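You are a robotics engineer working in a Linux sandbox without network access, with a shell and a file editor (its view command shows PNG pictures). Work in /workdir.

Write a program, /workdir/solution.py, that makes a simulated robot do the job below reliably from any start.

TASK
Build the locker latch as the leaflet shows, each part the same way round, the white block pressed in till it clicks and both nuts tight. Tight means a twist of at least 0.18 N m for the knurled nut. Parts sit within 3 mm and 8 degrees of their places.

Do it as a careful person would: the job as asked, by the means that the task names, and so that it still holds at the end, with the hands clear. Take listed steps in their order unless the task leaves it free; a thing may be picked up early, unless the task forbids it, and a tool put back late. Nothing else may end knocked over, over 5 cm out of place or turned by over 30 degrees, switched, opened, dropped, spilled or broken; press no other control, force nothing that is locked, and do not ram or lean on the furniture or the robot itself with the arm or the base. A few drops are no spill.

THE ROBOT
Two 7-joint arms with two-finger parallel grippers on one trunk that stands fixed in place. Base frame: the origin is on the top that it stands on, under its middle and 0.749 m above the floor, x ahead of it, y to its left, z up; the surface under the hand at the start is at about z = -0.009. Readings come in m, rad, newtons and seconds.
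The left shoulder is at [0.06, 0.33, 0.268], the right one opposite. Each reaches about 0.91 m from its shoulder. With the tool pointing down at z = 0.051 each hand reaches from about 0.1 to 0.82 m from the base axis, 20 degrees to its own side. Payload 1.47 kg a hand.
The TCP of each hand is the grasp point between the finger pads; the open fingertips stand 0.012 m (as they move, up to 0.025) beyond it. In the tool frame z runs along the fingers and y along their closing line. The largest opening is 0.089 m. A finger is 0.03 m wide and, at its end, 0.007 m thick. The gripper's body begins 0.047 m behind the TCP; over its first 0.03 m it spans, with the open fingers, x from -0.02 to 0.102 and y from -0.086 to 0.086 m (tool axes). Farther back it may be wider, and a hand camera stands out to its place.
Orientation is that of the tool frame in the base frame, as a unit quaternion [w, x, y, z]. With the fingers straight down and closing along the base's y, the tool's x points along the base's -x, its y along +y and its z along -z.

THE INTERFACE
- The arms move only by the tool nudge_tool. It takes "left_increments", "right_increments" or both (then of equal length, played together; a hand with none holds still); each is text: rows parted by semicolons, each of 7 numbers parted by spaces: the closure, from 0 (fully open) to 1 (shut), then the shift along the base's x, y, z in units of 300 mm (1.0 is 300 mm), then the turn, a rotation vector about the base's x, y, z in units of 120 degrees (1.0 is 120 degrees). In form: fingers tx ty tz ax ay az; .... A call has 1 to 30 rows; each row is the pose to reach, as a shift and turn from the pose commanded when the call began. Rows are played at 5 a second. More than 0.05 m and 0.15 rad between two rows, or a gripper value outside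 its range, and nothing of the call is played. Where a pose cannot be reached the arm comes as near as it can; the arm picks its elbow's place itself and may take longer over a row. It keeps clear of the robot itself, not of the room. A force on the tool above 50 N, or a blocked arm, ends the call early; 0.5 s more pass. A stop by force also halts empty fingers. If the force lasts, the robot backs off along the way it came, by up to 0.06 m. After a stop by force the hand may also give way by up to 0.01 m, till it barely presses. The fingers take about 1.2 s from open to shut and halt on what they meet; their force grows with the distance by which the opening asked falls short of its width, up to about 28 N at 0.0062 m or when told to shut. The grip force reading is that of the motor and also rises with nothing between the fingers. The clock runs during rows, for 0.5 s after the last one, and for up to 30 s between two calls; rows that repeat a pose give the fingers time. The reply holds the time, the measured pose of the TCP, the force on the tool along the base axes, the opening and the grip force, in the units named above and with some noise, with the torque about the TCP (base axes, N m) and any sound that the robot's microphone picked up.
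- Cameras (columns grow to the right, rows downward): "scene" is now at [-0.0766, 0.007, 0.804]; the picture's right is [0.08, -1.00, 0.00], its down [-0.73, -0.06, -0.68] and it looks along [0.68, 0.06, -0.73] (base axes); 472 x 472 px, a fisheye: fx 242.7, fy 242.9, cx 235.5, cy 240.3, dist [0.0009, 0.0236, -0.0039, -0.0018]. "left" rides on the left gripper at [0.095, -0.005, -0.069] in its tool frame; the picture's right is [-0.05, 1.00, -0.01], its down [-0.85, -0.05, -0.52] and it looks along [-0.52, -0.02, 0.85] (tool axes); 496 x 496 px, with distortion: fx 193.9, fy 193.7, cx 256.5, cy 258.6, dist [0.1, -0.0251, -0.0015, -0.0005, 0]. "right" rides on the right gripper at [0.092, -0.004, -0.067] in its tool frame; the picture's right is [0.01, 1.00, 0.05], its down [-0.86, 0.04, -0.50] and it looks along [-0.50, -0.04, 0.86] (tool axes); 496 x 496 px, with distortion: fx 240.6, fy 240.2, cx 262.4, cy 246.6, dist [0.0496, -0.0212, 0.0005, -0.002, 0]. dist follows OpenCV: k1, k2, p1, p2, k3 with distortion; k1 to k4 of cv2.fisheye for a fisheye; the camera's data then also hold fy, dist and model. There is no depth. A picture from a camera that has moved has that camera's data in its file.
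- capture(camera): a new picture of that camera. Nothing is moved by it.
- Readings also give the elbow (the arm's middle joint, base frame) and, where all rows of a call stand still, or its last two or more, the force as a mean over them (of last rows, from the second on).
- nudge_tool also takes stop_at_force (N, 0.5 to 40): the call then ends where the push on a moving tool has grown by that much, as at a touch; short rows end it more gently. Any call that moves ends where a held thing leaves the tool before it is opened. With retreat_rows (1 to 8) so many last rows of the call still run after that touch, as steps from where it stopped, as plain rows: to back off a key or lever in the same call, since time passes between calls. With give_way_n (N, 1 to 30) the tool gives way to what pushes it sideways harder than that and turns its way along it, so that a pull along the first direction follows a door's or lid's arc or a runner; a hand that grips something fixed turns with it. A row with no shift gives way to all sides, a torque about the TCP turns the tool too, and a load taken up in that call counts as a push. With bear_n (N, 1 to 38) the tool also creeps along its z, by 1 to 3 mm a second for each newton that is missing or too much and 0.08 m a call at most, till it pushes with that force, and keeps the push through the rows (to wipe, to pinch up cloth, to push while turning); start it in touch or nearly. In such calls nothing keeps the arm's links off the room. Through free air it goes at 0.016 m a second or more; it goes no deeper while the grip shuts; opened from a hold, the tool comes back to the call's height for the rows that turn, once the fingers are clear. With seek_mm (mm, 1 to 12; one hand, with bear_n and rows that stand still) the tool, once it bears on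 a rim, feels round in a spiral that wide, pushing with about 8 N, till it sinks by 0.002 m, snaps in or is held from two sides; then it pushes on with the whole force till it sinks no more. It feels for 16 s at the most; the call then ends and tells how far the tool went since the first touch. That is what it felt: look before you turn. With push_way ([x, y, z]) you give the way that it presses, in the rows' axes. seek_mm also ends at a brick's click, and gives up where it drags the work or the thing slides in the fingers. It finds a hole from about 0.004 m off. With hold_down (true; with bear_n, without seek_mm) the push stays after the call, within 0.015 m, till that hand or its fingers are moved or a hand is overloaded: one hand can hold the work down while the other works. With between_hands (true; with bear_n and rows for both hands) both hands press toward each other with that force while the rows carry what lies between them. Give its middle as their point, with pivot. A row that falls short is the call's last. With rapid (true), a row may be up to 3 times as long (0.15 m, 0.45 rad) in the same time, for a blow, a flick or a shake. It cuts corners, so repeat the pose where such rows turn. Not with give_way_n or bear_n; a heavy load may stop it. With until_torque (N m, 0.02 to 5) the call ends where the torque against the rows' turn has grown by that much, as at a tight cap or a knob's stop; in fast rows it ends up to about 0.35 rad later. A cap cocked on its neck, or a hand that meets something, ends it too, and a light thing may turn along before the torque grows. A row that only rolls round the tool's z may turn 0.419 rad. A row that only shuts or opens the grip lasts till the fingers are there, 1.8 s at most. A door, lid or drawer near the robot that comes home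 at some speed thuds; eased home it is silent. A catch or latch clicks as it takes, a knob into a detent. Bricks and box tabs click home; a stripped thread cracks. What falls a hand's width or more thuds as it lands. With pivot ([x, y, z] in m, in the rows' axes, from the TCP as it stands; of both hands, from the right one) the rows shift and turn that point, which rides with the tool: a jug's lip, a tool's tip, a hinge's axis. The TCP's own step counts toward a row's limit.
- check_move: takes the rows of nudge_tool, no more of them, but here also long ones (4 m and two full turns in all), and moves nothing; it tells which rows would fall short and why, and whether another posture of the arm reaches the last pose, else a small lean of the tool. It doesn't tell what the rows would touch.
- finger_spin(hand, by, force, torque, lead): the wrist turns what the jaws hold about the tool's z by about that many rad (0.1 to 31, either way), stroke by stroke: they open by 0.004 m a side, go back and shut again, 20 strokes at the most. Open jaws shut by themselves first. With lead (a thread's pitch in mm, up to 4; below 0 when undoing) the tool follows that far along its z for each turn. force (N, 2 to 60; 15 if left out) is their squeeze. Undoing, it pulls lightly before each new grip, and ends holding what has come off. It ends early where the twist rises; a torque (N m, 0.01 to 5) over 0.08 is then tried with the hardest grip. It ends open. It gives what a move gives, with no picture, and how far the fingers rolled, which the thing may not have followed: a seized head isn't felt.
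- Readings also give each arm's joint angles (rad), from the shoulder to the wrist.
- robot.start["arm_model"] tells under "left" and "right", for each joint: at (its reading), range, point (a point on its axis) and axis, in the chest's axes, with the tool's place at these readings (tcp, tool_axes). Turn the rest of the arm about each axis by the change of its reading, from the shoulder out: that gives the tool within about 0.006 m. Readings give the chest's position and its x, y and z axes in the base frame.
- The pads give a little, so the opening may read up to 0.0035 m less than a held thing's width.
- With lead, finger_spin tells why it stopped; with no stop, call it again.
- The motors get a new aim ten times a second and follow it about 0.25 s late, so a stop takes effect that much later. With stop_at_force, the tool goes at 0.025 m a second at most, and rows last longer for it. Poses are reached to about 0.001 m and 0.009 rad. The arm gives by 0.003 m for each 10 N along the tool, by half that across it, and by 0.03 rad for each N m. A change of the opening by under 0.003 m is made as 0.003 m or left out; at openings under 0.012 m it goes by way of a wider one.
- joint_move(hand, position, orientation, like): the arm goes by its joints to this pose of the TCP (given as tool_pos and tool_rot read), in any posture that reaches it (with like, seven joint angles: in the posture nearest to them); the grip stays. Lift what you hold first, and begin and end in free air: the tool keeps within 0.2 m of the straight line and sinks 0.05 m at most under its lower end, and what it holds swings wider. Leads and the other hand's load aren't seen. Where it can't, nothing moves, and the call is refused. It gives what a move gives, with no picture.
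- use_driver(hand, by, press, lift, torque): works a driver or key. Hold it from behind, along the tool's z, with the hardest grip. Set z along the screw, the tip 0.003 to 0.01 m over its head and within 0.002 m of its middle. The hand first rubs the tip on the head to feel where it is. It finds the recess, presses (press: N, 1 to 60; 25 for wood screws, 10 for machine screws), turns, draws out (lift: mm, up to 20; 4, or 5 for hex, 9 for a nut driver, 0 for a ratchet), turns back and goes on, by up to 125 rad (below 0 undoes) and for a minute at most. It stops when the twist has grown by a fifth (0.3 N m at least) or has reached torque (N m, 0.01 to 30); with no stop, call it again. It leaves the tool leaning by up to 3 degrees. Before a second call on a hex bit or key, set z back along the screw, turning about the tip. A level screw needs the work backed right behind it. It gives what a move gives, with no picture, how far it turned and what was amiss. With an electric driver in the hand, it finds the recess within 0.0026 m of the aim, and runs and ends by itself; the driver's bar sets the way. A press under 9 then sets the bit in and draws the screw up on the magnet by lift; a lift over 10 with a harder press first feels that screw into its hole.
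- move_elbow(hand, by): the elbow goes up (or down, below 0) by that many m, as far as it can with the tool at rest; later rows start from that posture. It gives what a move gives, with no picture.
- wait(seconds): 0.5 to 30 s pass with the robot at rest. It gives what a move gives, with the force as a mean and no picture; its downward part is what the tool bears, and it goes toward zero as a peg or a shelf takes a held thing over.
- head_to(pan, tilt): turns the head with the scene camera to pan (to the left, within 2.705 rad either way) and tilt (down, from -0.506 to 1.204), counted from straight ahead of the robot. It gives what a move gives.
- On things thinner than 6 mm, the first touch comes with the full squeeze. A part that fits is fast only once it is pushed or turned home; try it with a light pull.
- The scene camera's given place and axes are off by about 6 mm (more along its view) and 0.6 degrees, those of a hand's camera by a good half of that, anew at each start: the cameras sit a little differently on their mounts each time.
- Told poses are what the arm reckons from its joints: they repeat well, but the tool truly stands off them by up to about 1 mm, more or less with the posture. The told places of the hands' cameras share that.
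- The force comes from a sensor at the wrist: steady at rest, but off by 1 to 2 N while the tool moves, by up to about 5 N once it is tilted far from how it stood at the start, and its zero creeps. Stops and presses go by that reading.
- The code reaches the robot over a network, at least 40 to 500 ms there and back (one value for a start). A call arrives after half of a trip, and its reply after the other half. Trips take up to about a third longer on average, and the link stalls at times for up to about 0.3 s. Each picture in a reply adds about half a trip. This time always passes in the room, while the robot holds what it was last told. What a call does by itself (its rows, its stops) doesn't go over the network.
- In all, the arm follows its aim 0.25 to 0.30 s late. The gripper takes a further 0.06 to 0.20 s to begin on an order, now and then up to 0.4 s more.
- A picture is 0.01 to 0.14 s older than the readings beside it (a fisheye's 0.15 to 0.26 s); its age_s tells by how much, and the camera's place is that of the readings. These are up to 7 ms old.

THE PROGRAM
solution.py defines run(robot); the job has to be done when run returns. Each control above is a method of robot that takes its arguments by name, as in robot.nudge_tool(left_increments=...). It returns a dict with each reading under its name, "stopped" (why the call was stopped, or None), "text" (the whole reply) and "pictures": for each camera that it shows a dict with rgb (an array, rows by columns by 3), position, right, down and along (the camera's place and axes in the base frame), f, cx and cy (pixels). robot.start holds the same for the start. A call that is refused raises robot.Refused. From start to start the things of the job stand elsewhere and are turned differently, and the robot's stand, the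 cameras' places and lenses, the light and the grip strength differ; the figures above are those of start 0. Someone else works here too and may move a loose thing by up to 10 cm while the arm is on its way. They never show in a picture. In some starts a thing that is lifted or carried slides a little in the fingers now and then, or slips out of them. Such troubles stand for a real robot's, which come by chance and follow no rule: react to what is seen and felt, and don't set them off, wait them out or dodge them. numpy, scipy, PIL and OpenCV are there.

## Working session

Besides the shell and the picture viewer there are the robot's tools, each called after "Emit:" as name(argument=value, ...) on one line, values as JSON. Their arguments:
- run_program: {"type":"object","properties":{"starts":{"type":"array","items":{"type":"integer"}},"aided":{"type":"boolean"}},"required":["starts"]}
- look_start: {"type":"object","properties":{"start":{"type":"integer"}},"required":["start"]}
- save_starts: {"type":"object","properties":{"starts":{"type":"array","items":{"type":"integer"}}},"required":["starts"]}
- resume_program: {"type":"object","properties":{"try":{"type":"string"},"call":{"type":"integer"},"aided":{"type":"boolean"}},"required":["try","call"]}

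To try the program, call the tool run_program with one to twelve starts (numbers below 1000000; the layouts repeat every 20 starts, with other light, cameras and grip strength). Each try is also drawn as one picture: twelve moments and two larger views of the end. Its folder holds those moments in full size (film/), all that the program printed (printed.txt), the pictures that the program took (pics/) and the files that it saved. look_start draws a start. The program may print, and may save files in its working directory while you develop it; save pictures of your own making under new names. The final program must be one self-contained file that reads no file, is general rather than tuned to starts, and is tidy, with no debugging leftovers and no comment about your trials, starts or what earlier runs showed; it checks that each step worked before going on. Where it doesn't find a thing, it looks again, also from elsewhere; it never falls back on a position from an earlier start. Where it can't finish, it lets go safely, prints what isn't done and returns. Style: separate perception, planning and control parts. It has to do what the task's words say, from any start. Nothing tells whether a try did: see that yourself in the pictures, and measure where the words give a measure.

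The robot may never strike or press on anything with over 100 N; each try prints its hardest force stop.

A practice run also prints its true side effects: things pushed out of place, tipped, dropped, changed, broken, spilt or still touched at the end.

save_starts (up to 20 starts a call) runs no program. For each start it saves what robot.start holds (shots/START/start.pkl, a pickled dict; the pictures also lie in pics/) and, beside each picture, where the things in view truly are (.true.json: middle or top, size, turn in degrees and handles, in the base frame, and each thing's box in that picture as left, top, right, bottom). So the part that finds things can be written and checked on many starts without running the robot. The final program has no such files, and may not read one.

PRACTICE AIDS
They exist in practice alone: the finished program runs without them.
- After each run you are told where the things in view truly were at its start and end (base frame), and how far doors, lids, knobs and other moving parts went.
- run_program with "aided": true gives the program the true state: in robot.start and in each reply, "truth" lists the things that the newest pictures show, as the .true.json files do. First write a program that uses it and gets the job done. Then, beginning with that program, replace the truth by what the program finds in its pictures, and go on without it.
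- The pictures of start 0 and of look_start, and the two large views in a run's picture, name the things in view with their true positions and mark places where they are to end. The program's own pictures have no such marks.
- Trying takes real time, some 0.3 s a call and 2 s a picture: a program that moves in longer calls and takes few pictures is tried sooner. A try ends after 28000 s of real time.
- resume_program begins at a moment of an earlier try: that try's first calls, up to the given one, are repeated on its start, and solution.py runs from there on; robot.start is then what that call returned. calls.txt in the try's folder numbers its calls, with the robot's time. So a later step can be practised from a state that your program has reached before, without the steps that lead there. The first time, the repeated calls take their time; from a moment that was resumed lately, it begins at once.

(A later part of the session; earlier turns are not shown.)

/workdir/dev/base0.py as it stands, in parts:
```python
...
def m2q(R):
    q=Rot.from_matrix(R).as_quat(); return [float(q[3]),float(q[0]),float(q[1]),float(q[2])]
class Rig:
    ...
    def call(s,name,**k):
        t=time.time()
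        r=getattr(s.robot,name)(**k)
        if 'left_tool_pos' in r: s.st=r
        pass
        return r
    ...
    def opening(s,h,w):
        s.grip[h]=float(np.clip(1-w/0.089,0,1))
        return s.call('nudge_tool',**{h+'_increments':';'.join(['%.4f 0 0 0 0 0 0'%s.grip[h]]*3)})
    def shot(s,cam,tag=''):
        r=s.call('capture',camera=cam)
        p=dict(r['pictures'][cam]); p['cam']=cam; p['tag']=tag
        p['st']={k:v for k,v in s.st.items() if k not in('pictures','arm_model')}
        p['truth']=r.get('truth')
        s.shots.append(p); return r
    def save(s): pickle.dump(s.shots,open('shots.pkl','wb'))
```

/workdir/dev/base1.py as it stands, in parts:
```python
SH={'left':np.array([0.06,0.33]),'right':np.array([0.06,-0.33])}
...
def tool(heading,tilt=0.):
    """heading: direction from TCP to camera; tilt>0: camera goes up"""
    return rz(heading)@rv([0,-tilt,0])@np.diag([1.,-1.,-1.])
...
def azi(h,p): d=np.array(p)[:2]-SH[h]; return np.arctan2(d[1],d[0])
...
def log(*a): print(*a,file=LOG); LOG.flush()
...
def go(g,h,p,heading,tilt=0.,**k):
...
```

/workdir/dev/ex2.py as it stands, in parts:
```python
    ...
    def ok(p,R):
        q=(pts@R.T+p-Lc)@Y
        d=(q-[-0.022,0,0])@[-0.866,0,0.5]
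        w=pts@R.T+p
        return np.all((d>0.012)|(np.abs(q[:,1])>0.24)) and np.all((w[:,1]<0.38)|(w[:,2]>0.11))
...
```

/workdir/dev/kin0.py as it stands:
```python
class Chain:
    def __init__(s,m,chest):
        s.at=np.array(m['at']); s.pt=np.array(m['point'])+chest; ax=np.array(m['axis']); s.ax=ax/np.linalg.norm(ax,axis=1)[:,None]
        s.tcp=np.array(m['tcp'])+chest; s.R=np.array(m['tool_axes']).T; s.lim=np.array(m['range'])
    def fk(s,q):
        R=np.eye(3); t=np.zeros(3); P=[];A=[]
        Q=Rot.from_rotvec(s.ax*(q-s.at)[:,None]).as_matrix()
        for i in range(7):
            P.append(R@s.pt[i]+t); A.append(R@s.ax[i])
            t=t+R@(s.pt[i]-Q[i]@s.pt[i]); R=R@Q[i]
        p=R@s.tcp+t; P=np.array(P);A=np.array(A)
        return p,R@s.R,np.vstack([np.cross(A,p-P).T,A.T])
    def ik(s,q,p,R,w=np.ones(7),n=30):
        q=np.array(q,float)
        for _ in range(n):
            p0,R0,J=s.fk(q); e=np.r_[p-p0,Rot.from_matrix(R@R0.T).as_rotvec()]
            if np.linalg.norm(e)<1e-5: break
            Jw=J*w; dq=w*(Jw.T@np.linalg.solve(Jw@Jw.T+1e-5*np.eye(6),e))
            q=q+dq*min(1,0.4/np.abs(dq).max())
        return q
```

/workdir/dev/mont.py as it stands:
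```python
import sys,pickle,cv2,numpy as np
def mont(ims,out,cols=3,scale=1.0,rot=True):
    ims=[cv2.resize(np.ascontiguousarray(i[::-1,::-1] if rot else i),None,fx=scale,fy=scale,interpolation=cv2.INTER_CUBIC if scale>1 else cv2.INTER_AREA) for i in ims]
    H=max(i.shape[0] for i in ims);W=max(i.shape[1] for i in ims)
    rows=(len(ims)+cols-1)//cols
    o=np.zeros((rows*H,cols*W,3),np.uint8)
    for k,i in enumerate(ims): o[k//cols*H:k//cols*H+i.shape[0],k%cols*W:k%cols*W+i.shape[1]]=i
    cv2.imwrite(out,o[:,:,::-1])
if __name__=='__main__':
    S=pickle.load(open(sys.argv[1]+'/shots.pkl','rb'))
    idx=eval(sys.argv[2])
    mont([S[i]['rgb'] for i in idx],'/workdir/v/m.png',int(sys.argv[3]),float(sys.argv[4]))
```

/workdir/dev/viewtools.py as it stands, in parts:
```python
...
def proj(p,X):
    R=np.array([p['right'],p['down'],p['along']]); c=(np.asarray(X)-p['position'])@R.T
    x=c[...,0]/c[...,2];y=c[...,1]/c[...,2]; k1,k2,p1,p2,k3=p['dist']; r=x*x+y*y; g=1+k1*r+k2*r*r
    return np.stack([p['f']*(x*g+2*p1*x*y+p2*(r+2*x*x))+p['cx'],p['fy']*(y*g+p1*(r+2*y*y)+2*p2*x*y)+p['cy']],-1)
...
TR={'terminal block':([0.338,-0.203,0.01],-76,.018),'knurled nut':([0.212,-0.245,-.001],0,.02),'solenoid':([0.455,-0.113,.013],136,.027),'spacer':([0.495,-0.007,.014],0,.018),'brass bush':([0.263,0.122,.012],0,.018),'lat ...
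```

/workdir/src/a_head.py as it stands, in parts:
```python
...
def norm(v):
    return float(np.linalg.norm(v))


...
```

View /workdir/v/m.png

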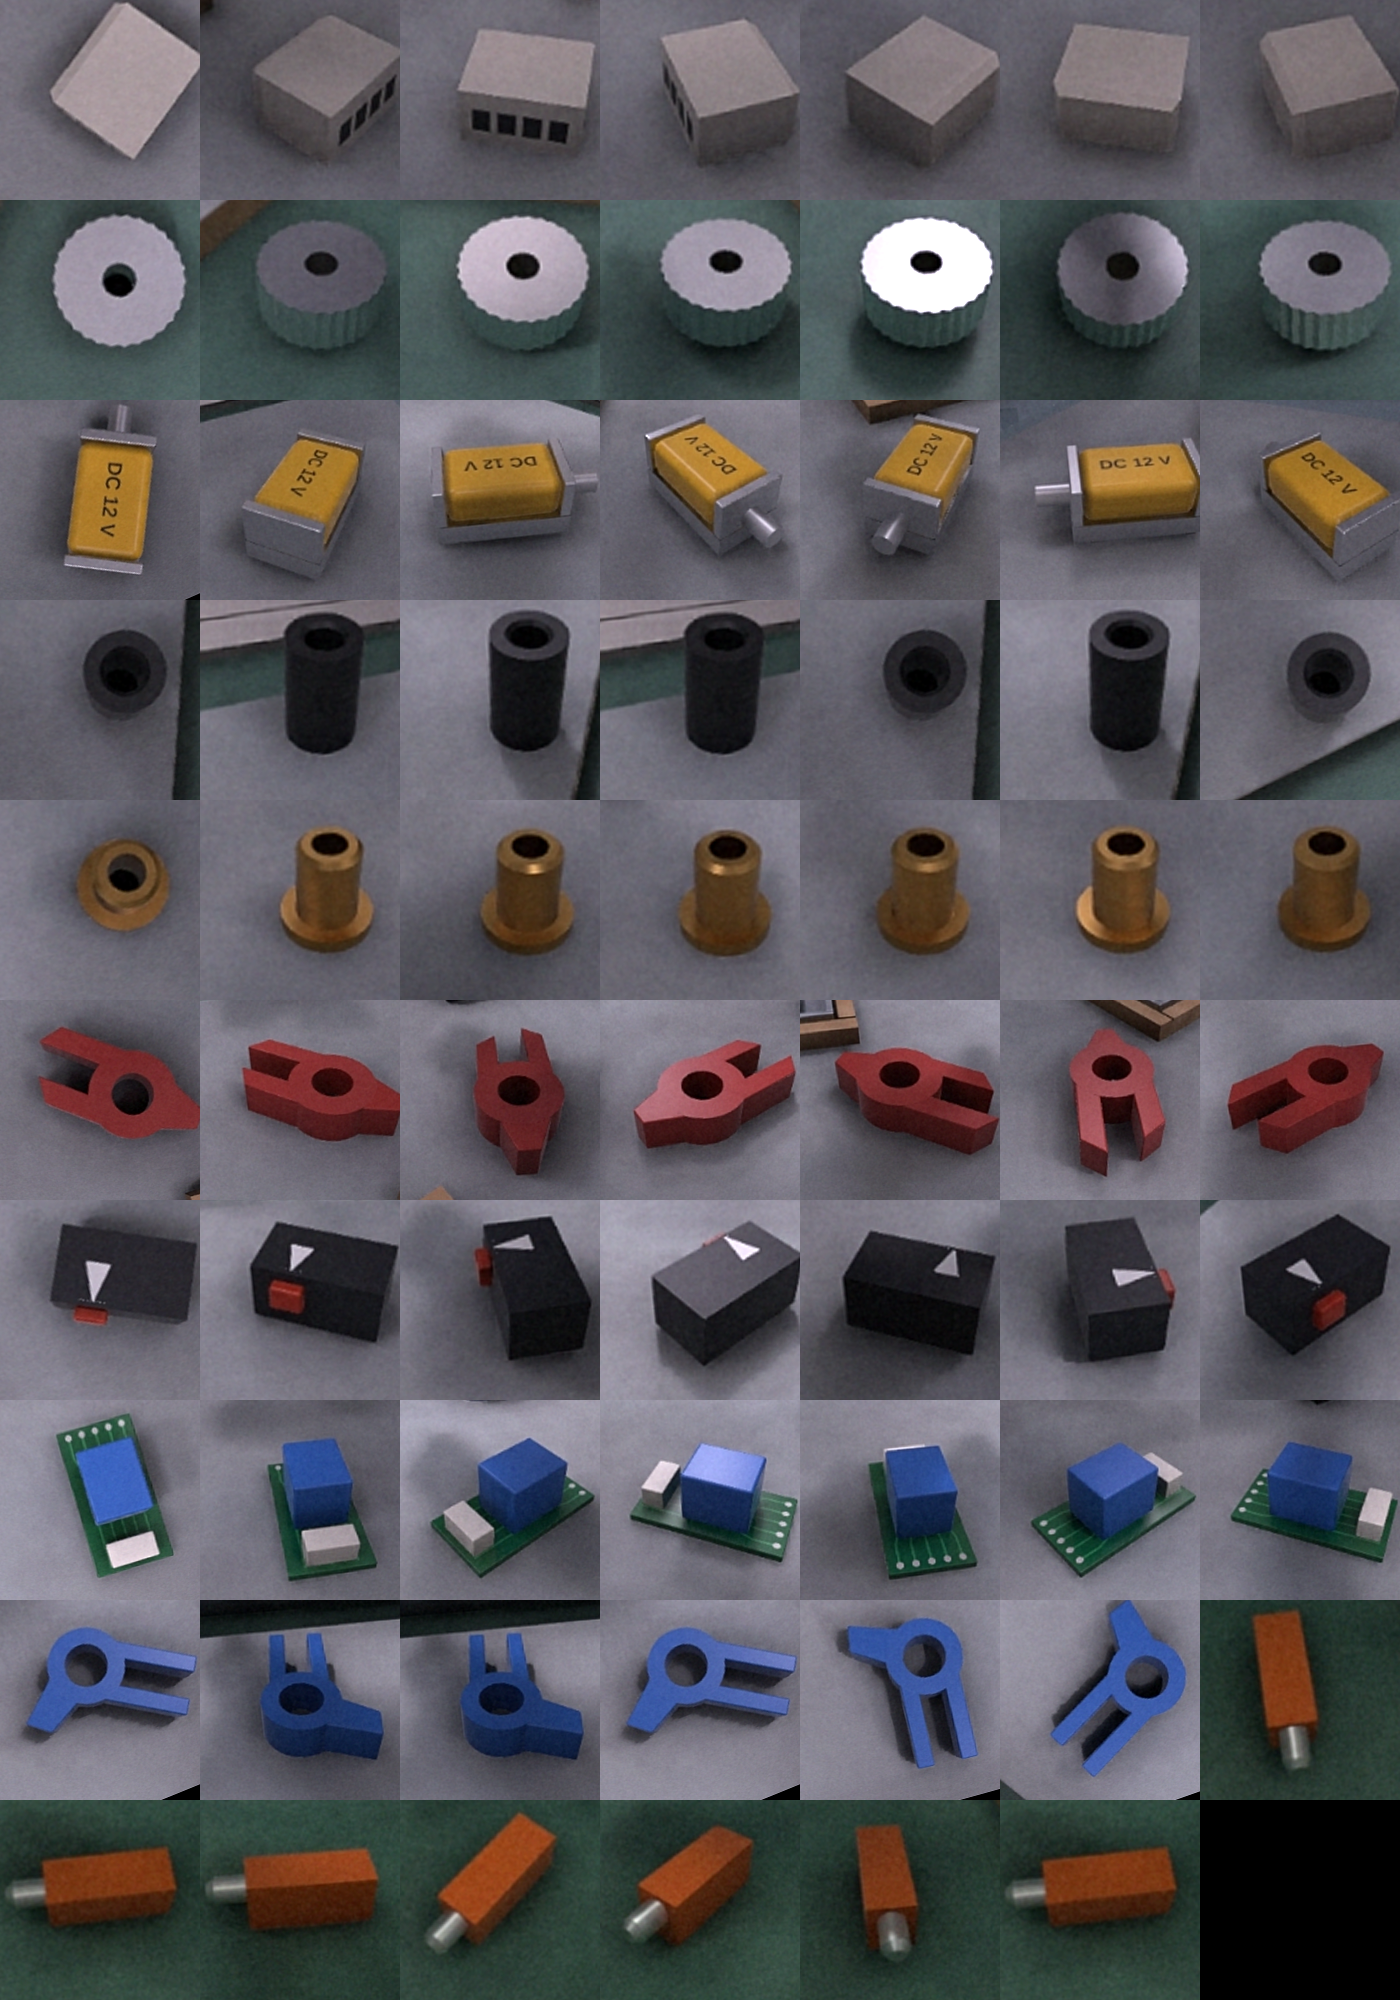

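```bash
cd /workdir; cat > dev/ba.py <<'E'
import sys; sys.path.insert(0,'/workdir/dev')
from viewtools import *
from scipy.optimize import least_squares
np.set_printoptions(precision=3,suppress=True,linewidth=150)
S=pickle.load(open('/workdir/runs/008_start24/shots.pkl','rb'))
def corr(p,x):
    R=np.array([p['right'],p['down'],p['along']]).T; q=dict(p)
    q['position']=p['position']+R@x[:3]/1000; R2=R@Rotation.from_rotvec(x[3:6]/1000).as_matrix()
    q['right'],q['down'],q['along']=R2.T
    if len(x)>6: q['f']=p['f']*(1+x[6]/1000); q['fy']=p['fy']*(1+x[6]/1000); q['cx']=p['cx']+x[7]; q['cy']=p['cy']+x[8]; q['dist']=p['dist']+[x[9]/1000,x[10]/1000,0,0,0]
    return q
def rays(p,uv):
    K=np.array([[p['f'],0,p['cx']],[0,p['fy'],p['cy']],[0,0,1]])
    n=cv2.undistortPointsIter(uv.reshape(-1,1,2).astype(float),K,np.array(p['dist'],float),None,None,(3,20,1e-9)).reshape(-1,2)
    d=np.c_[n,np.ones(len(n))]@np.array([p['right'],p['down'],p['along']]); return d/np.linalg.norm(d,axis=1)[:,None]
if __name__=='__main__':
  out={}
  for cam,I in (('left',list(range(14))+list(range(54,66,2))),('right',list(range(105,111)))):
    u,v=np.meshgrid(np.arange(800),np.arange(800)); G=np.stack([0.53-v*.0005,0.2-u*.0005,u*0+0.008],-1)
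    sift=cv2.SIFT_create(contrastThreshold=0.02); F={}
    for i in I:
        m=proj(S[i],G).astype(np.float32); im=cv2.remap(cv2.cvtColor(S[i]['rgb'],cv2.COLOR_RGB2GRAY),m[...,0],m[...,1],cv2.INTER_CUBIC)
        d=G-S[i]['position']; ok=(d@S[i]['along']>0.55*np.linalg.norm(d,axis=-1))&(m[...,1]<310)&(m[...,1]>8)&(m[...,0]>8)&(m[...,0]<487)
        k,de=sift.detectAndCompute(im,ok.astype(np.uint8)); k=np.array([a.pt for a in k]); X=np.c_[0.53-k[:,1]*.0005,0.2-k[:,0]*.0005,k[:,0]*0+0.008]
        F[i]=(X,proj(S[i],X),de)
    M=[]
    for a in I:
        for b in I:
            if b<=a: continue
            D=np.linalg.norm(F[a][2][:,None]-F[b][2][None],axis=2)+1e4*(np.linalg.norm(F[a][0][:,None]-F[b][0][None],axis=2)>0.012)
            j=D.argmin(1); ok=(D.min(1)<170)&(D.argmin(0)[j]==np.arange(len(j)))
            if ok.sum()>4: M.append((a,b,F[a][1][ok],F[b][1][j[ok]]))
    def res(x):
        C={i:corr(S[i],x) for i in I}; r=[]
        for a,b,ua,ub in M:
            n=np.cross(rays(C[a],ua),rays(C[b],ub)); r.append(n@(C[a]['position']-C[b]['position'])/np.linalg.norm(n,axis=1)*1000)
        return np.r_[np.concatenate(r),x[:3]/30,x[3:]/60]
    for n in (11,6):
        s=least_squares(res,np.zeros(n),loss='cauchy',f_scale=0.3); print(cam,len(s.fun),s.x,np.median(np.abs(s.fun)),s.cost)
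    out[cam]=s.x
  pickle.dump([corr(p,out[p['cam']]) for p in S],open('/workdir/dev/model_shots.pkl','wb'))
E
python3 dev/ba.py
cat >> dev/viewtools.py <<'E'
def ortho(p,c,yaw,hx,hy,res,grid=5,gain=1.6,ax=None):
    a=np.radians(yaw); ex=np.array([np.cos(a),np.sin(a),0]); ey=np.array([-ex[1],ex[0],0]) if ax is None else np.array(ax)
    u,v=np.meshgrid(np.arange(-hx,hx,res),-np.arange(-hy,hy,res))
    m=proj(p,np.array(c)+(u[...,None]*ex+v[...,None]*ey)/1000).astype(np.float32)
    im=np.clip(cv2.remap(p['rgb'],m[...,0],m[...,1],cv2.INTER_CUBIC)*float(gain),0,255).astype(np.uint8)
    for x in range(-200,200,grid):
        for y in range(-200,200,grid):
            cv2.circle(im,(round((x+hx)/res),round((hy-y)/res)),2 if x==0 or y==0 else 1 if x%(2*grid)==0 and y%(2*grid)==0 else 0,(0,255,0) if x or y else (255,255,0),-1)
    return im
E
cat > /tmp/g.py <<'E'
import sys; sys.path.insert(0,'/workdir/dev')
from viewtools import *
S=pickle.load(open('/workdir/dev/model_shots.pkl','rb'))
mont([ortho(S[12],[0.33,-0.025,0.010],-84,100,70,0.125)],'/workdir/v/m.png',1,1,False)
E
python3 /tmp/g.py
```

```text
left 2875 [ 5.663 -3.066 -0.784 -5.743 -8.636 -2.483 12.566 -0.26  -0.022  0.417 -0.493] 0.7676863138288903 347.0008227903066
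left 2870 [ 5.336 -2.743  0.437 -4.81  -6.162 -0.786] 0.7841026088920618 349.7606887805195
right 1073 [  -5.527  -29.333   61.996   43.885  289.028 -558.828   38.482   -3.057    0.418   56.491   11.259] 0.1767438227952364 27.91512041743826
right 1068 [ -5.575 -29.389  62.034 -41.457  71.033   0.815] 0.17337685194255947 28.219098416035813
```

View /workdir/v/m.png

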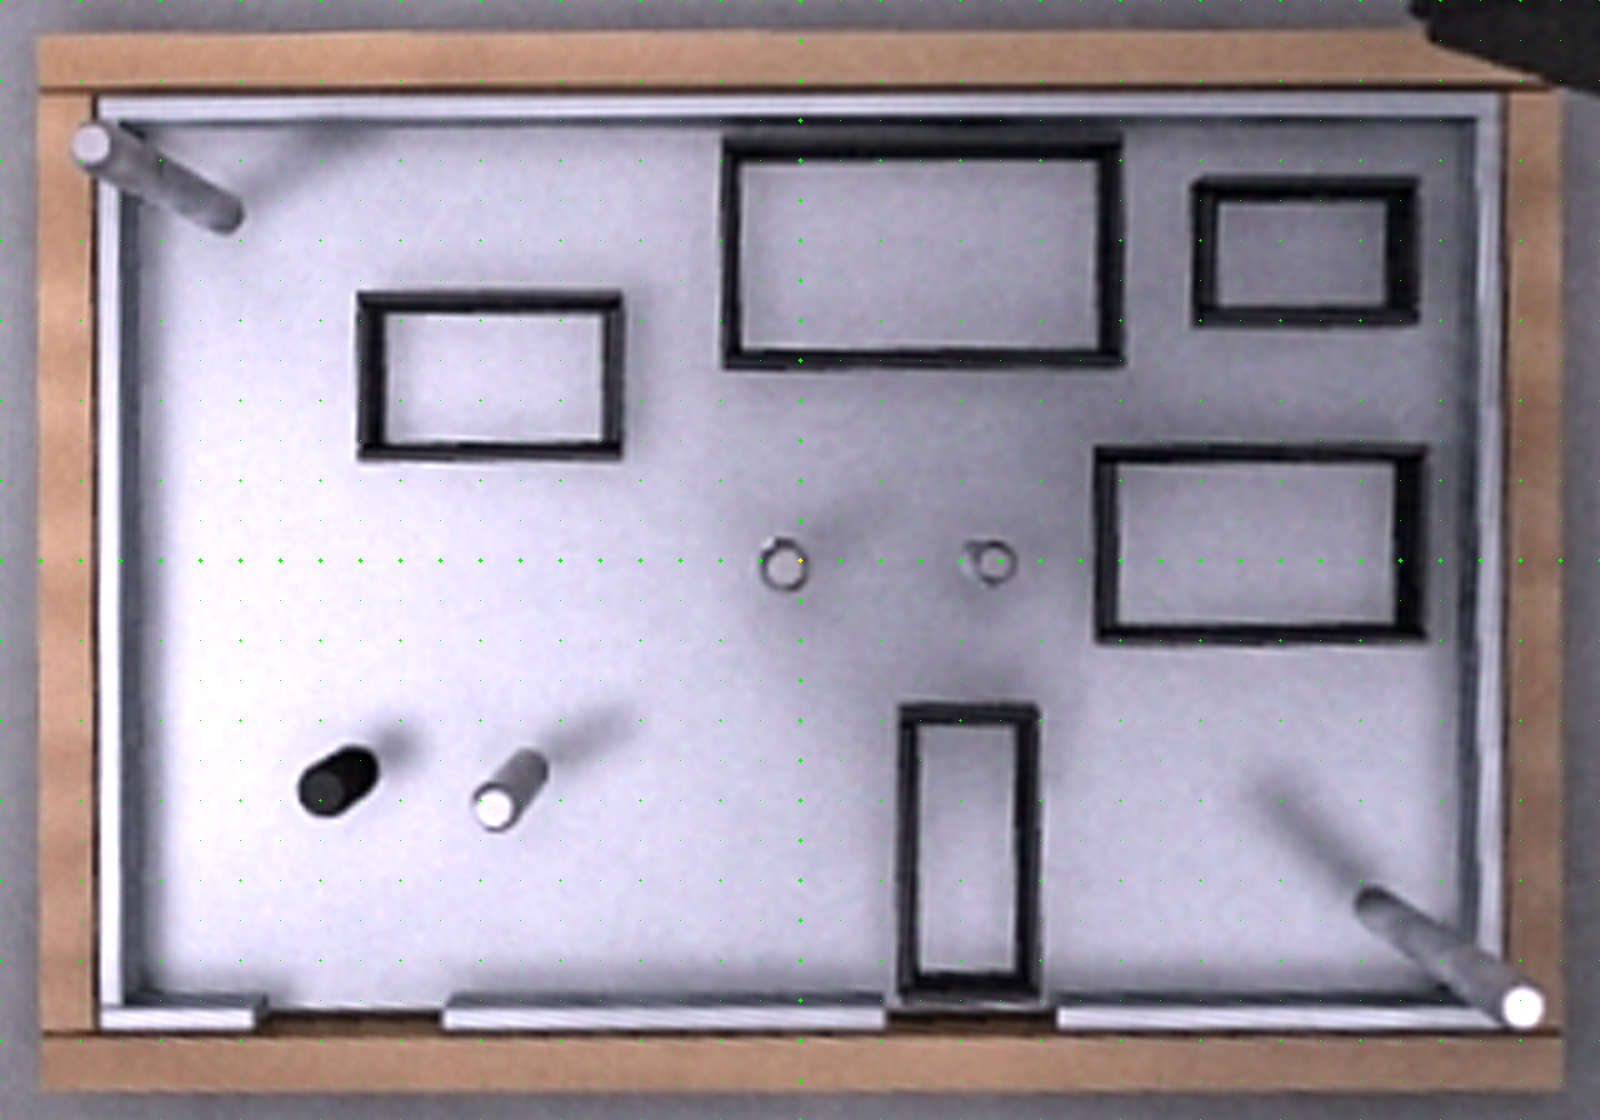

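```bash
cd /workdir; cat > /tmp/g.py <<'E'
import sys; sys.path.insert(0,'/workdir/dev')
from viewtools import *
S=pickle.load(open('/workdir/dev/model_shots.pkl','rb'))
S0=pickle.load(open('/workdir/runs/008_start24/shots.pkl','rb'))
zb=0.0035
def top(n,h):
    c,y,_=TR[n]; I=[p for p in S if p['tag']==n]; p=max(I,key=lambda p:(lambda d:d[2]/np.linalg.norm(d))(p['position']-c))
    return ortho(p,[c[0],c[1],zb+h/1000],y,30,20,0.1,gain=1.4)
def side(n,rot,off,SS=S,z=zb):
    c,y,_=TR[n]; a=np.radians(y+rot); nrm=np.array([np.sin(a),-np.cos(a),0]); I=[p for p in SS if p['tag']==n]; p=max(I,key=lambda p:(lambda d:d@nrm/np.linalg.norm(d))(p['position']-c))
    return ortho(p,np.array([c[0],c[1],z+0.01])+nrm*off/1000,y+rot,30,20,0.1,ax=[0,0,1],gain=2)
mont([top('latch claw',11.5),top('latch pawl',11.5),top('solenoid',19),top('door sensor',15),top('relay circuit',18),top('relay circuit',2),side('solenoid',0,9.5),side('door sensor',0,6.5),side('relay circuit',0,8),top('terminal block',12.3),side('brass bush',0,0),side('solenoid',-90,13)],'/workdir/v/m.png',3,1,False)
E
python3 /tmp/g.py
```

```text
(no output)
```

View /workdir/v/m.png

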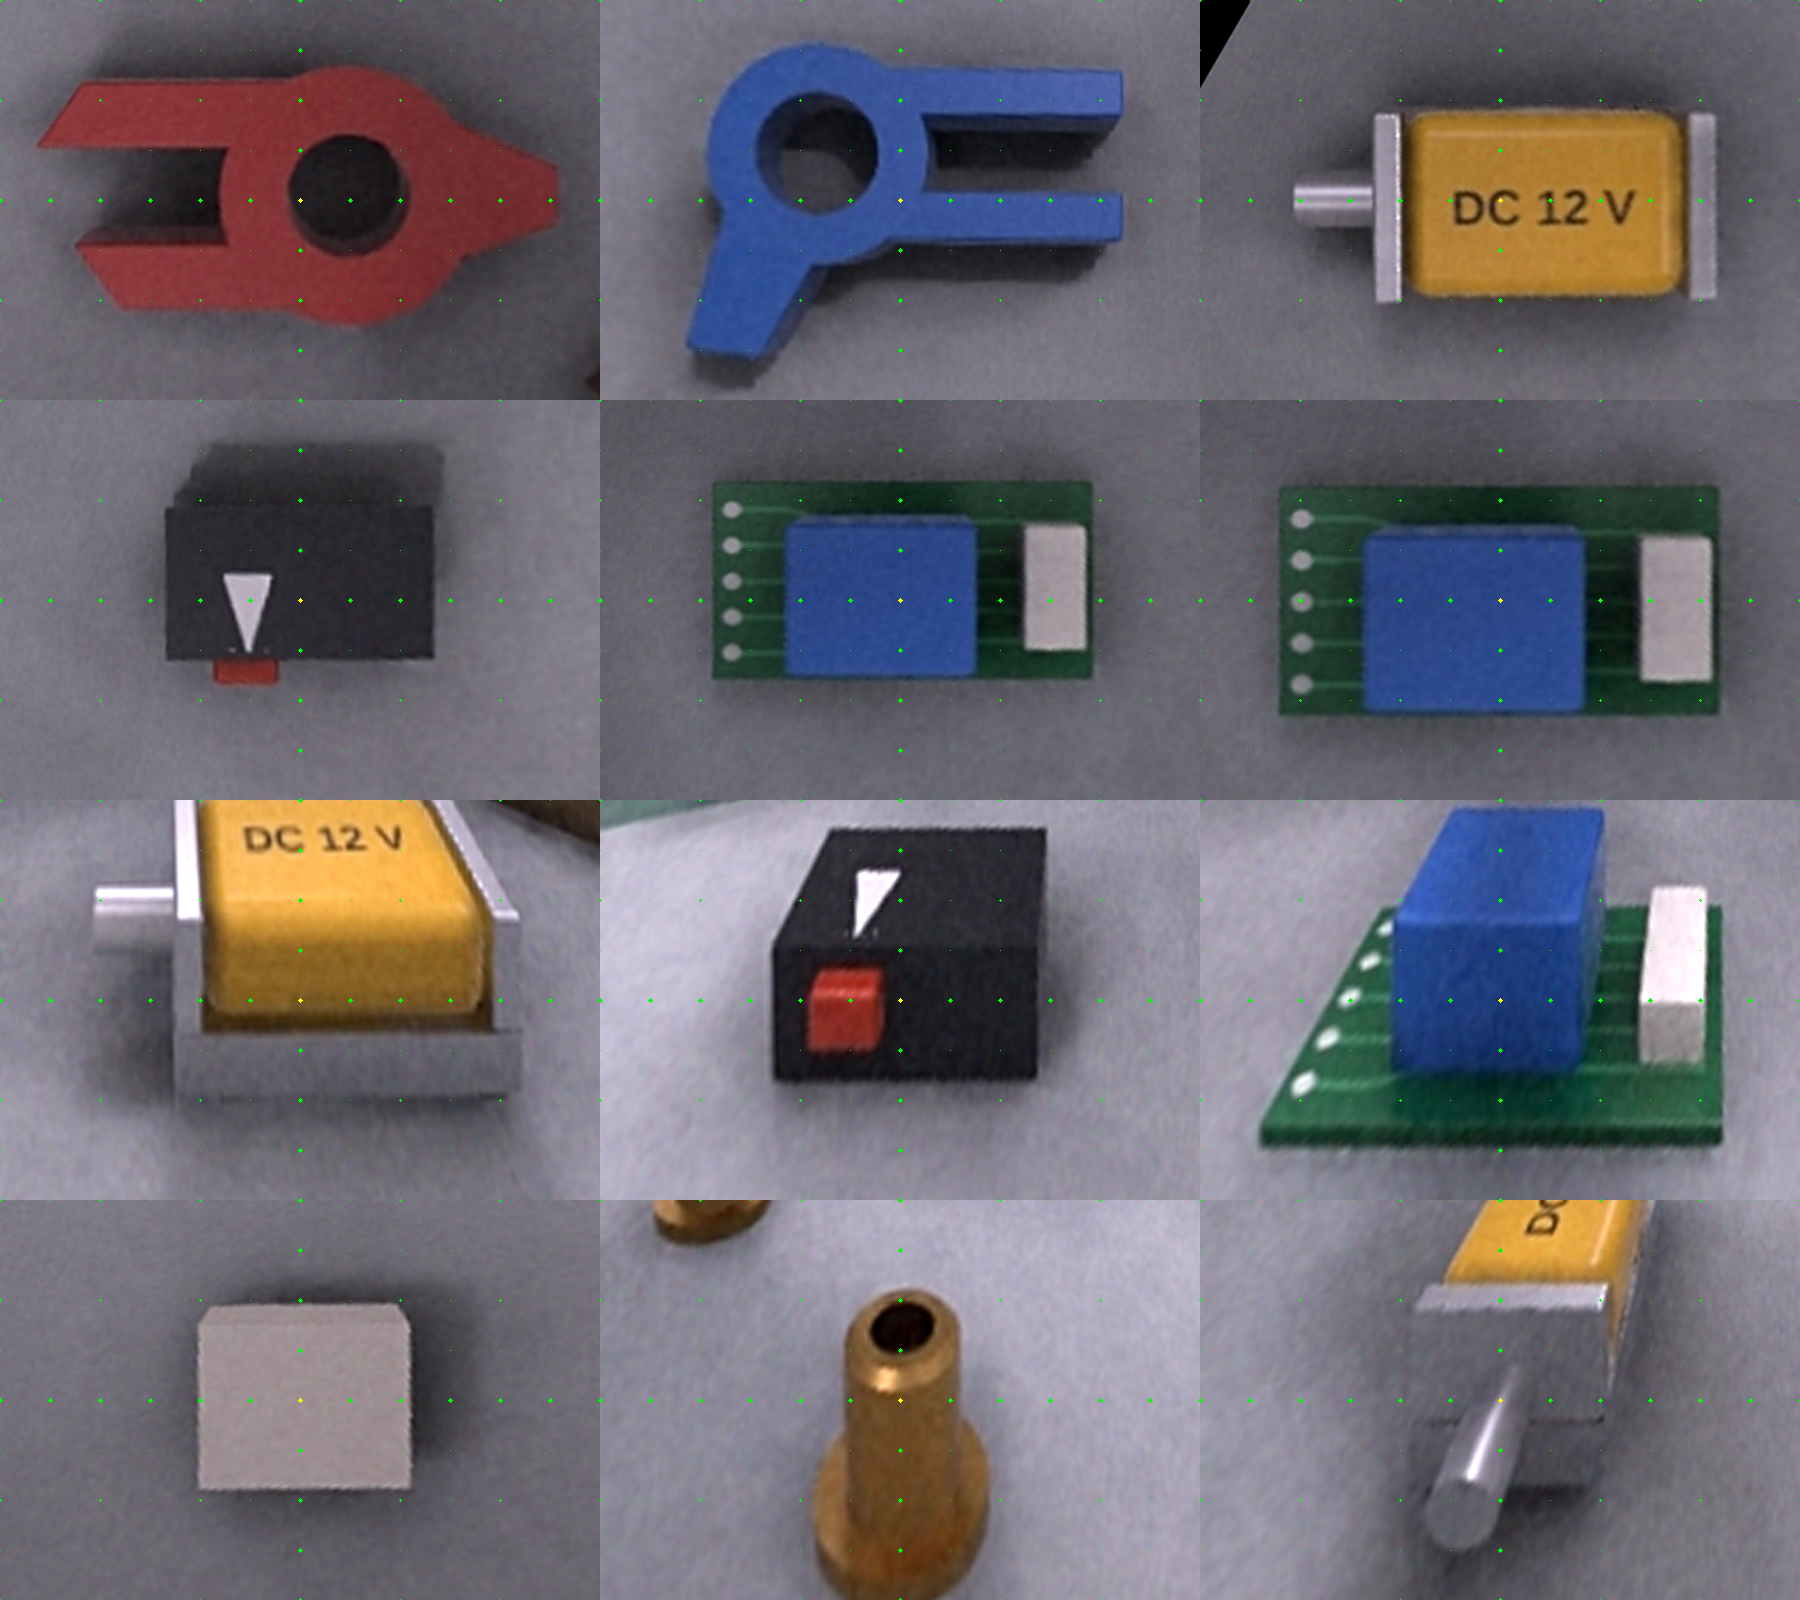

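```bash
cd /workdir/dev; cat > ex4.py <<'E'
def run(robot):
    g=Rig(robot); D=np.radians
    CH={h:Chain(robot.start['arm_model'][h],np.array([0,0,0.268])) for h in SH}
    def jm(h,p,R,q7=0):
        a=azi(h,p); k=1 if h=='right' else -1
        q=CH[h].ik([k*a,0,0,2.3,0,1.5,q7],np.array(p),R,np.array([1,1,0,1,1,1,1.]))
        try: r=g.call('joint_move',hand=h,position=list(map(float,p)),orientation=m2q(R),like=list(map(float,q)))
        except robot.Refused as e: log('refused',e)
    jm('right',[0.42,-0.16,0.25],tool(D(-55)),1.2)
    jm('left',[0.375,-0.08,0.19],tool(D(-55),D(90)))
    def look(n):
        g.call('wait',seconds=0.5); g.shot('left',n)
    for hd in (-55,35):
        go(g,'left',[0.365,-0.081,0.19],D(-55),D(89))
        go(g,'right',[0.42,-0.16,0.19],D(hd))
        for w in (0.089,0.03,0.012):
            g.opening('right',w); look('grip'); g.shot('right','own')
        go(g,'right',[0.5,-0.274,0.19],D(hd)); look('far')
    g.save()
E
cat base0.py base1.py kin0.py ex4.py > ../solution.py
```

```text
(no output)
```

Emit:
run_program(starts=[24], aided=true)

```text
start 24: the program ran to its end; ended at 43 s after 36 calls; force stops 0; side effects: none; picture: runs/009_start24/film.png
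truly, at the start (base frame, m): brass bush middle [0.263, 0.122, 0.012], turned 89.0 degrees; latch claw middle [0.42, 0.093, 0.009], turned -120.0 degrees; latch pawl middle [0.414, 0.318, 0.009], turned 90.0 degrees; solenoid middle [0.455, -0.113, 0.013], turned 136.0 degrees; door sensor middle [0.441, 0.172, 0.011], turned -103.0 degrees; door ejector middle [0.153, 0.161, 0.0], turned 5.0 degrees; relay circuit middle [0.399, 0.233, 0.012], turned -158.0 degrees; spacer middle [0.495, -0.007, 0.014], turned -110.0 degrees; spacer middle [0.295, -0.37, 0.014], turned -160.0 degrees; latch cover middle [0.443, -0.243, 0.022], turned 86.0 degrees; terminal block middle [0.338, -0.203, 0.01], turned -76.0 degrees; knurled nut middle [0.212, -0.245, -0.001], turned -155.0 degrees; knurled nut middle [0.336, -0.326, 0.011], turned 83.0 degrees; latch case middle [0.33, -0.025, 0.023], turned -84.0 degrees; latch kit board middle [0.363, -0.021, 0.001], turned -84.0 degrees; leaflet middle [0.629, -0.009, 0.124], turned -86.0 degrees
truly, at the end (base frame, m): solenoid middle [0.455, -0.113, 0.013], turned 136.0 degrees; door ejector middle [0.153, 0.161, 0.0], turned 5.0 degrees; spacer middle [0.295, -0.37, 0.014], turned -160.0 degrees; latch cover middle [0.443, -0.243, 0.022], turned 86.0 degrees; terminal block middle [0.338, -0.203, 0.01], turned -76.0 degrees; knurled nut middle [0.212, -0.245, -0.001], turned -155.0 degrees; knurled nut middle [0.336, -0.326, 0.011], turned 83.0 degrees; latch case middle [0.33, -0.025, 0.023], turned -84.0 degrees; latch kit board middle [0.363, -0.021, 0.001], turned -84.0 degrees; leaflet middle [0.629, -0.009, 0.124], turned -86.0 degrees
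```

```bash
cd /workdir; R=$(ls -d runs/* | tail -1); grep -v 'err 0.00[01]' $R/log.txt | cut -c1-200; cat > /tmp/g.py <<'E'
import sys; sys.path.insert(0,'/workdir/dev')
from ba import *
S=pickle.load(open('/workdir/runs/009_start24/shots.pkl','rb'))
S=[corr(p,np.array([5.336,-2.743,0.437,-4.81,-6.162,-0.786])) if p['cam']=='left' else p for p in S]
def o(i,dz,hx,hy,res,grid): return ortho(S[i],np.array(S[i]['st']['right_tool_pos'])+[0,0,dz],-145,hx,hy,res,grid,2.2)
def own(i): return np.clip(cv2.resize(S[i]['rgb'][246:496,120:370],(500,500),interpolation=cv2.INTER_CUBIC)*2.0,0,255).astype(np.uint8)
mont([o(0,.05,100,100,.4,10),o(2,.05,100,100,.4,10),o(4,0,50,50,.2,5),o(9,.05,125,125,.5,10),o(11,0,50,50,.2,5),o(13,.1,200,200,.8,20),own(1),own(3),own(5)],'/workdir/v/m.png',3,1,False)
E
python3 /tmp/g.py
```

```text
refused it found no way there; nothing moved
```

View /workdir/v/m.png

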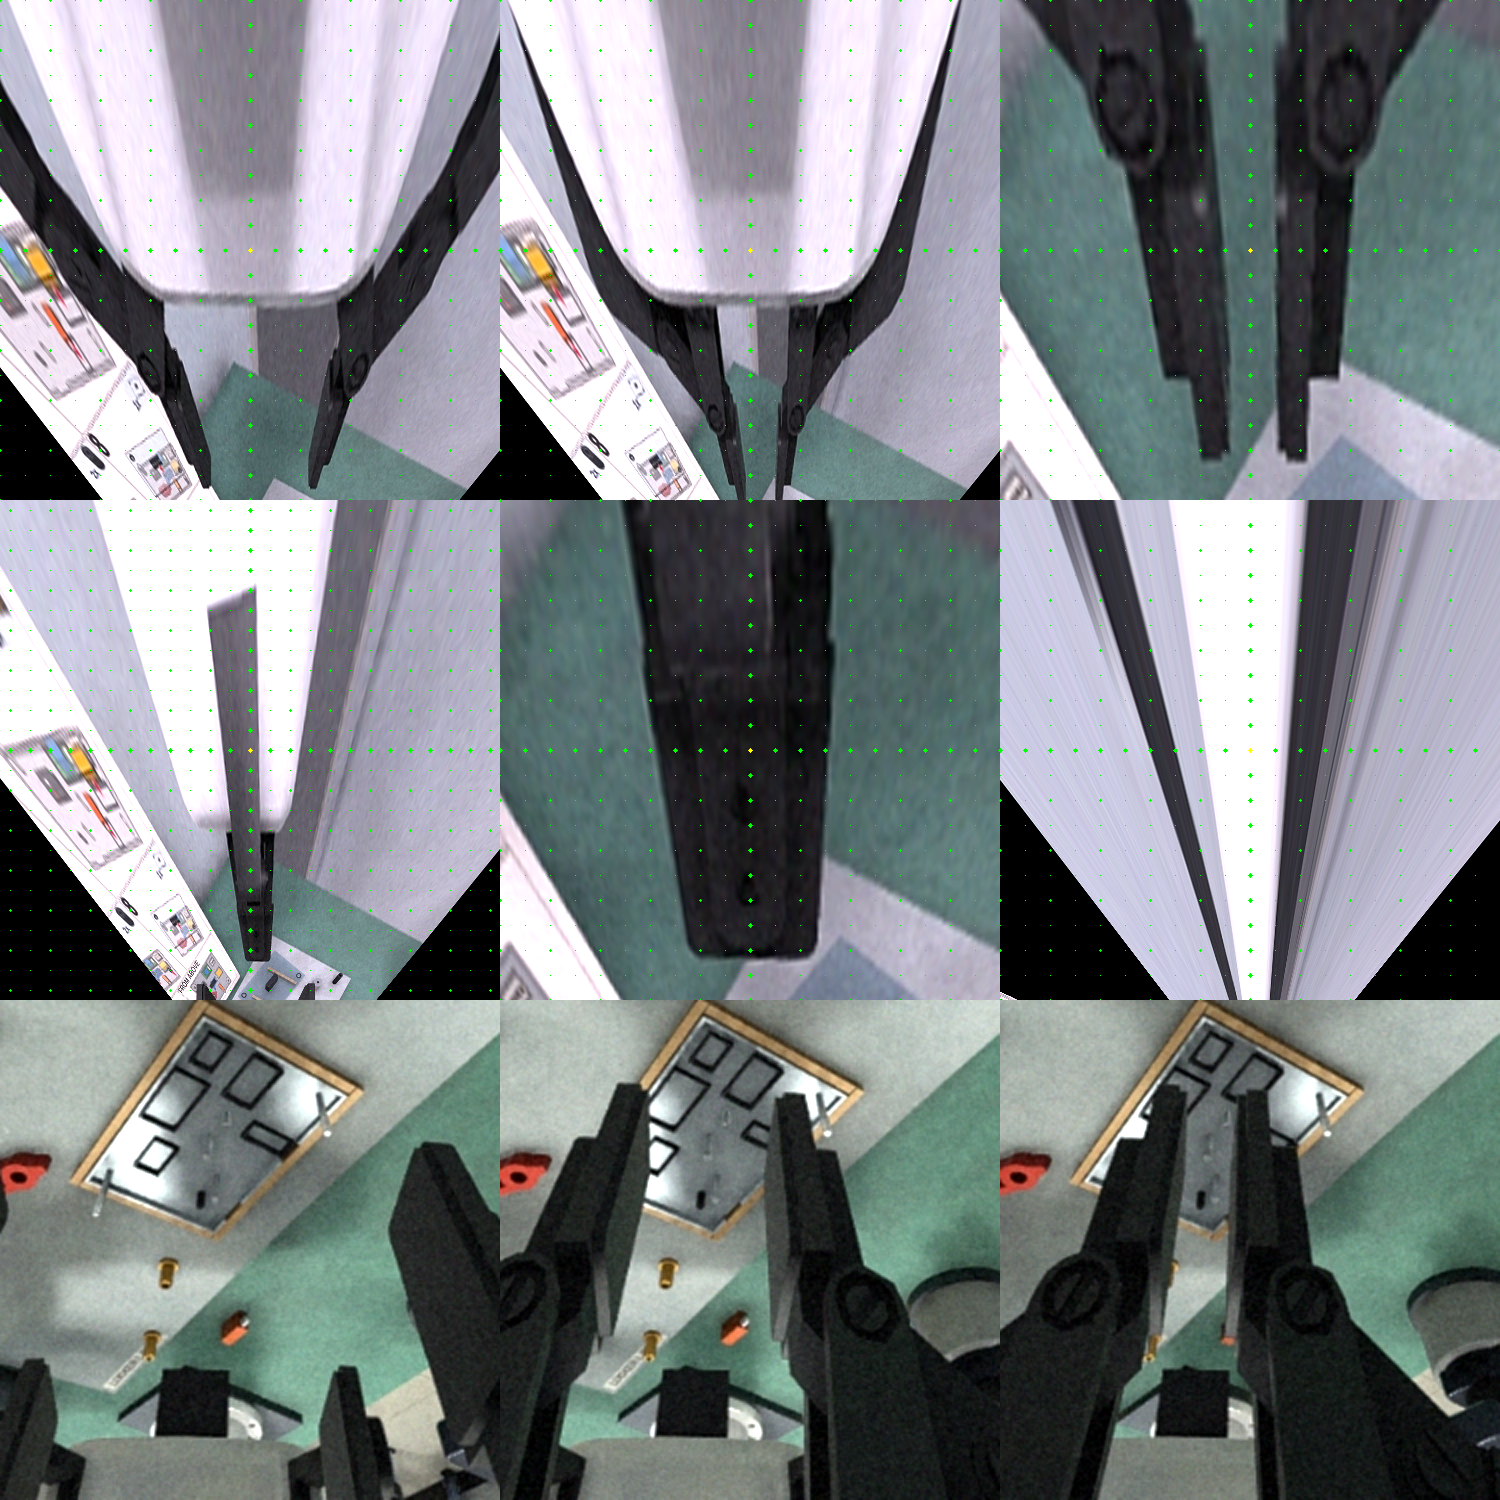

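```bash
cd /workdir; sed -i 's/grid,2.2)/grid,2.2,[0,0,1])/; s/,own(1),own(3),own(5)//' /tmp/g.py; python3 /tmp/g.py
cat > /tmp/h.py <<'E'
import sys; sys.path.insert(0,'/workdir/dev')
from viewtools import *
S0=pickle.load(open('/workdir/runs/008_start24/shots.pkl','rb'))
mont([ortho(S0[i],[0.443,-0.243,0.0145],86,110,80,0.3,10,1.5) for i in (111,112,114,115)],'/workdir/v/m2.png',2,1,False)
E
python3 /tmp/h.py
```

```text
(no output)
```

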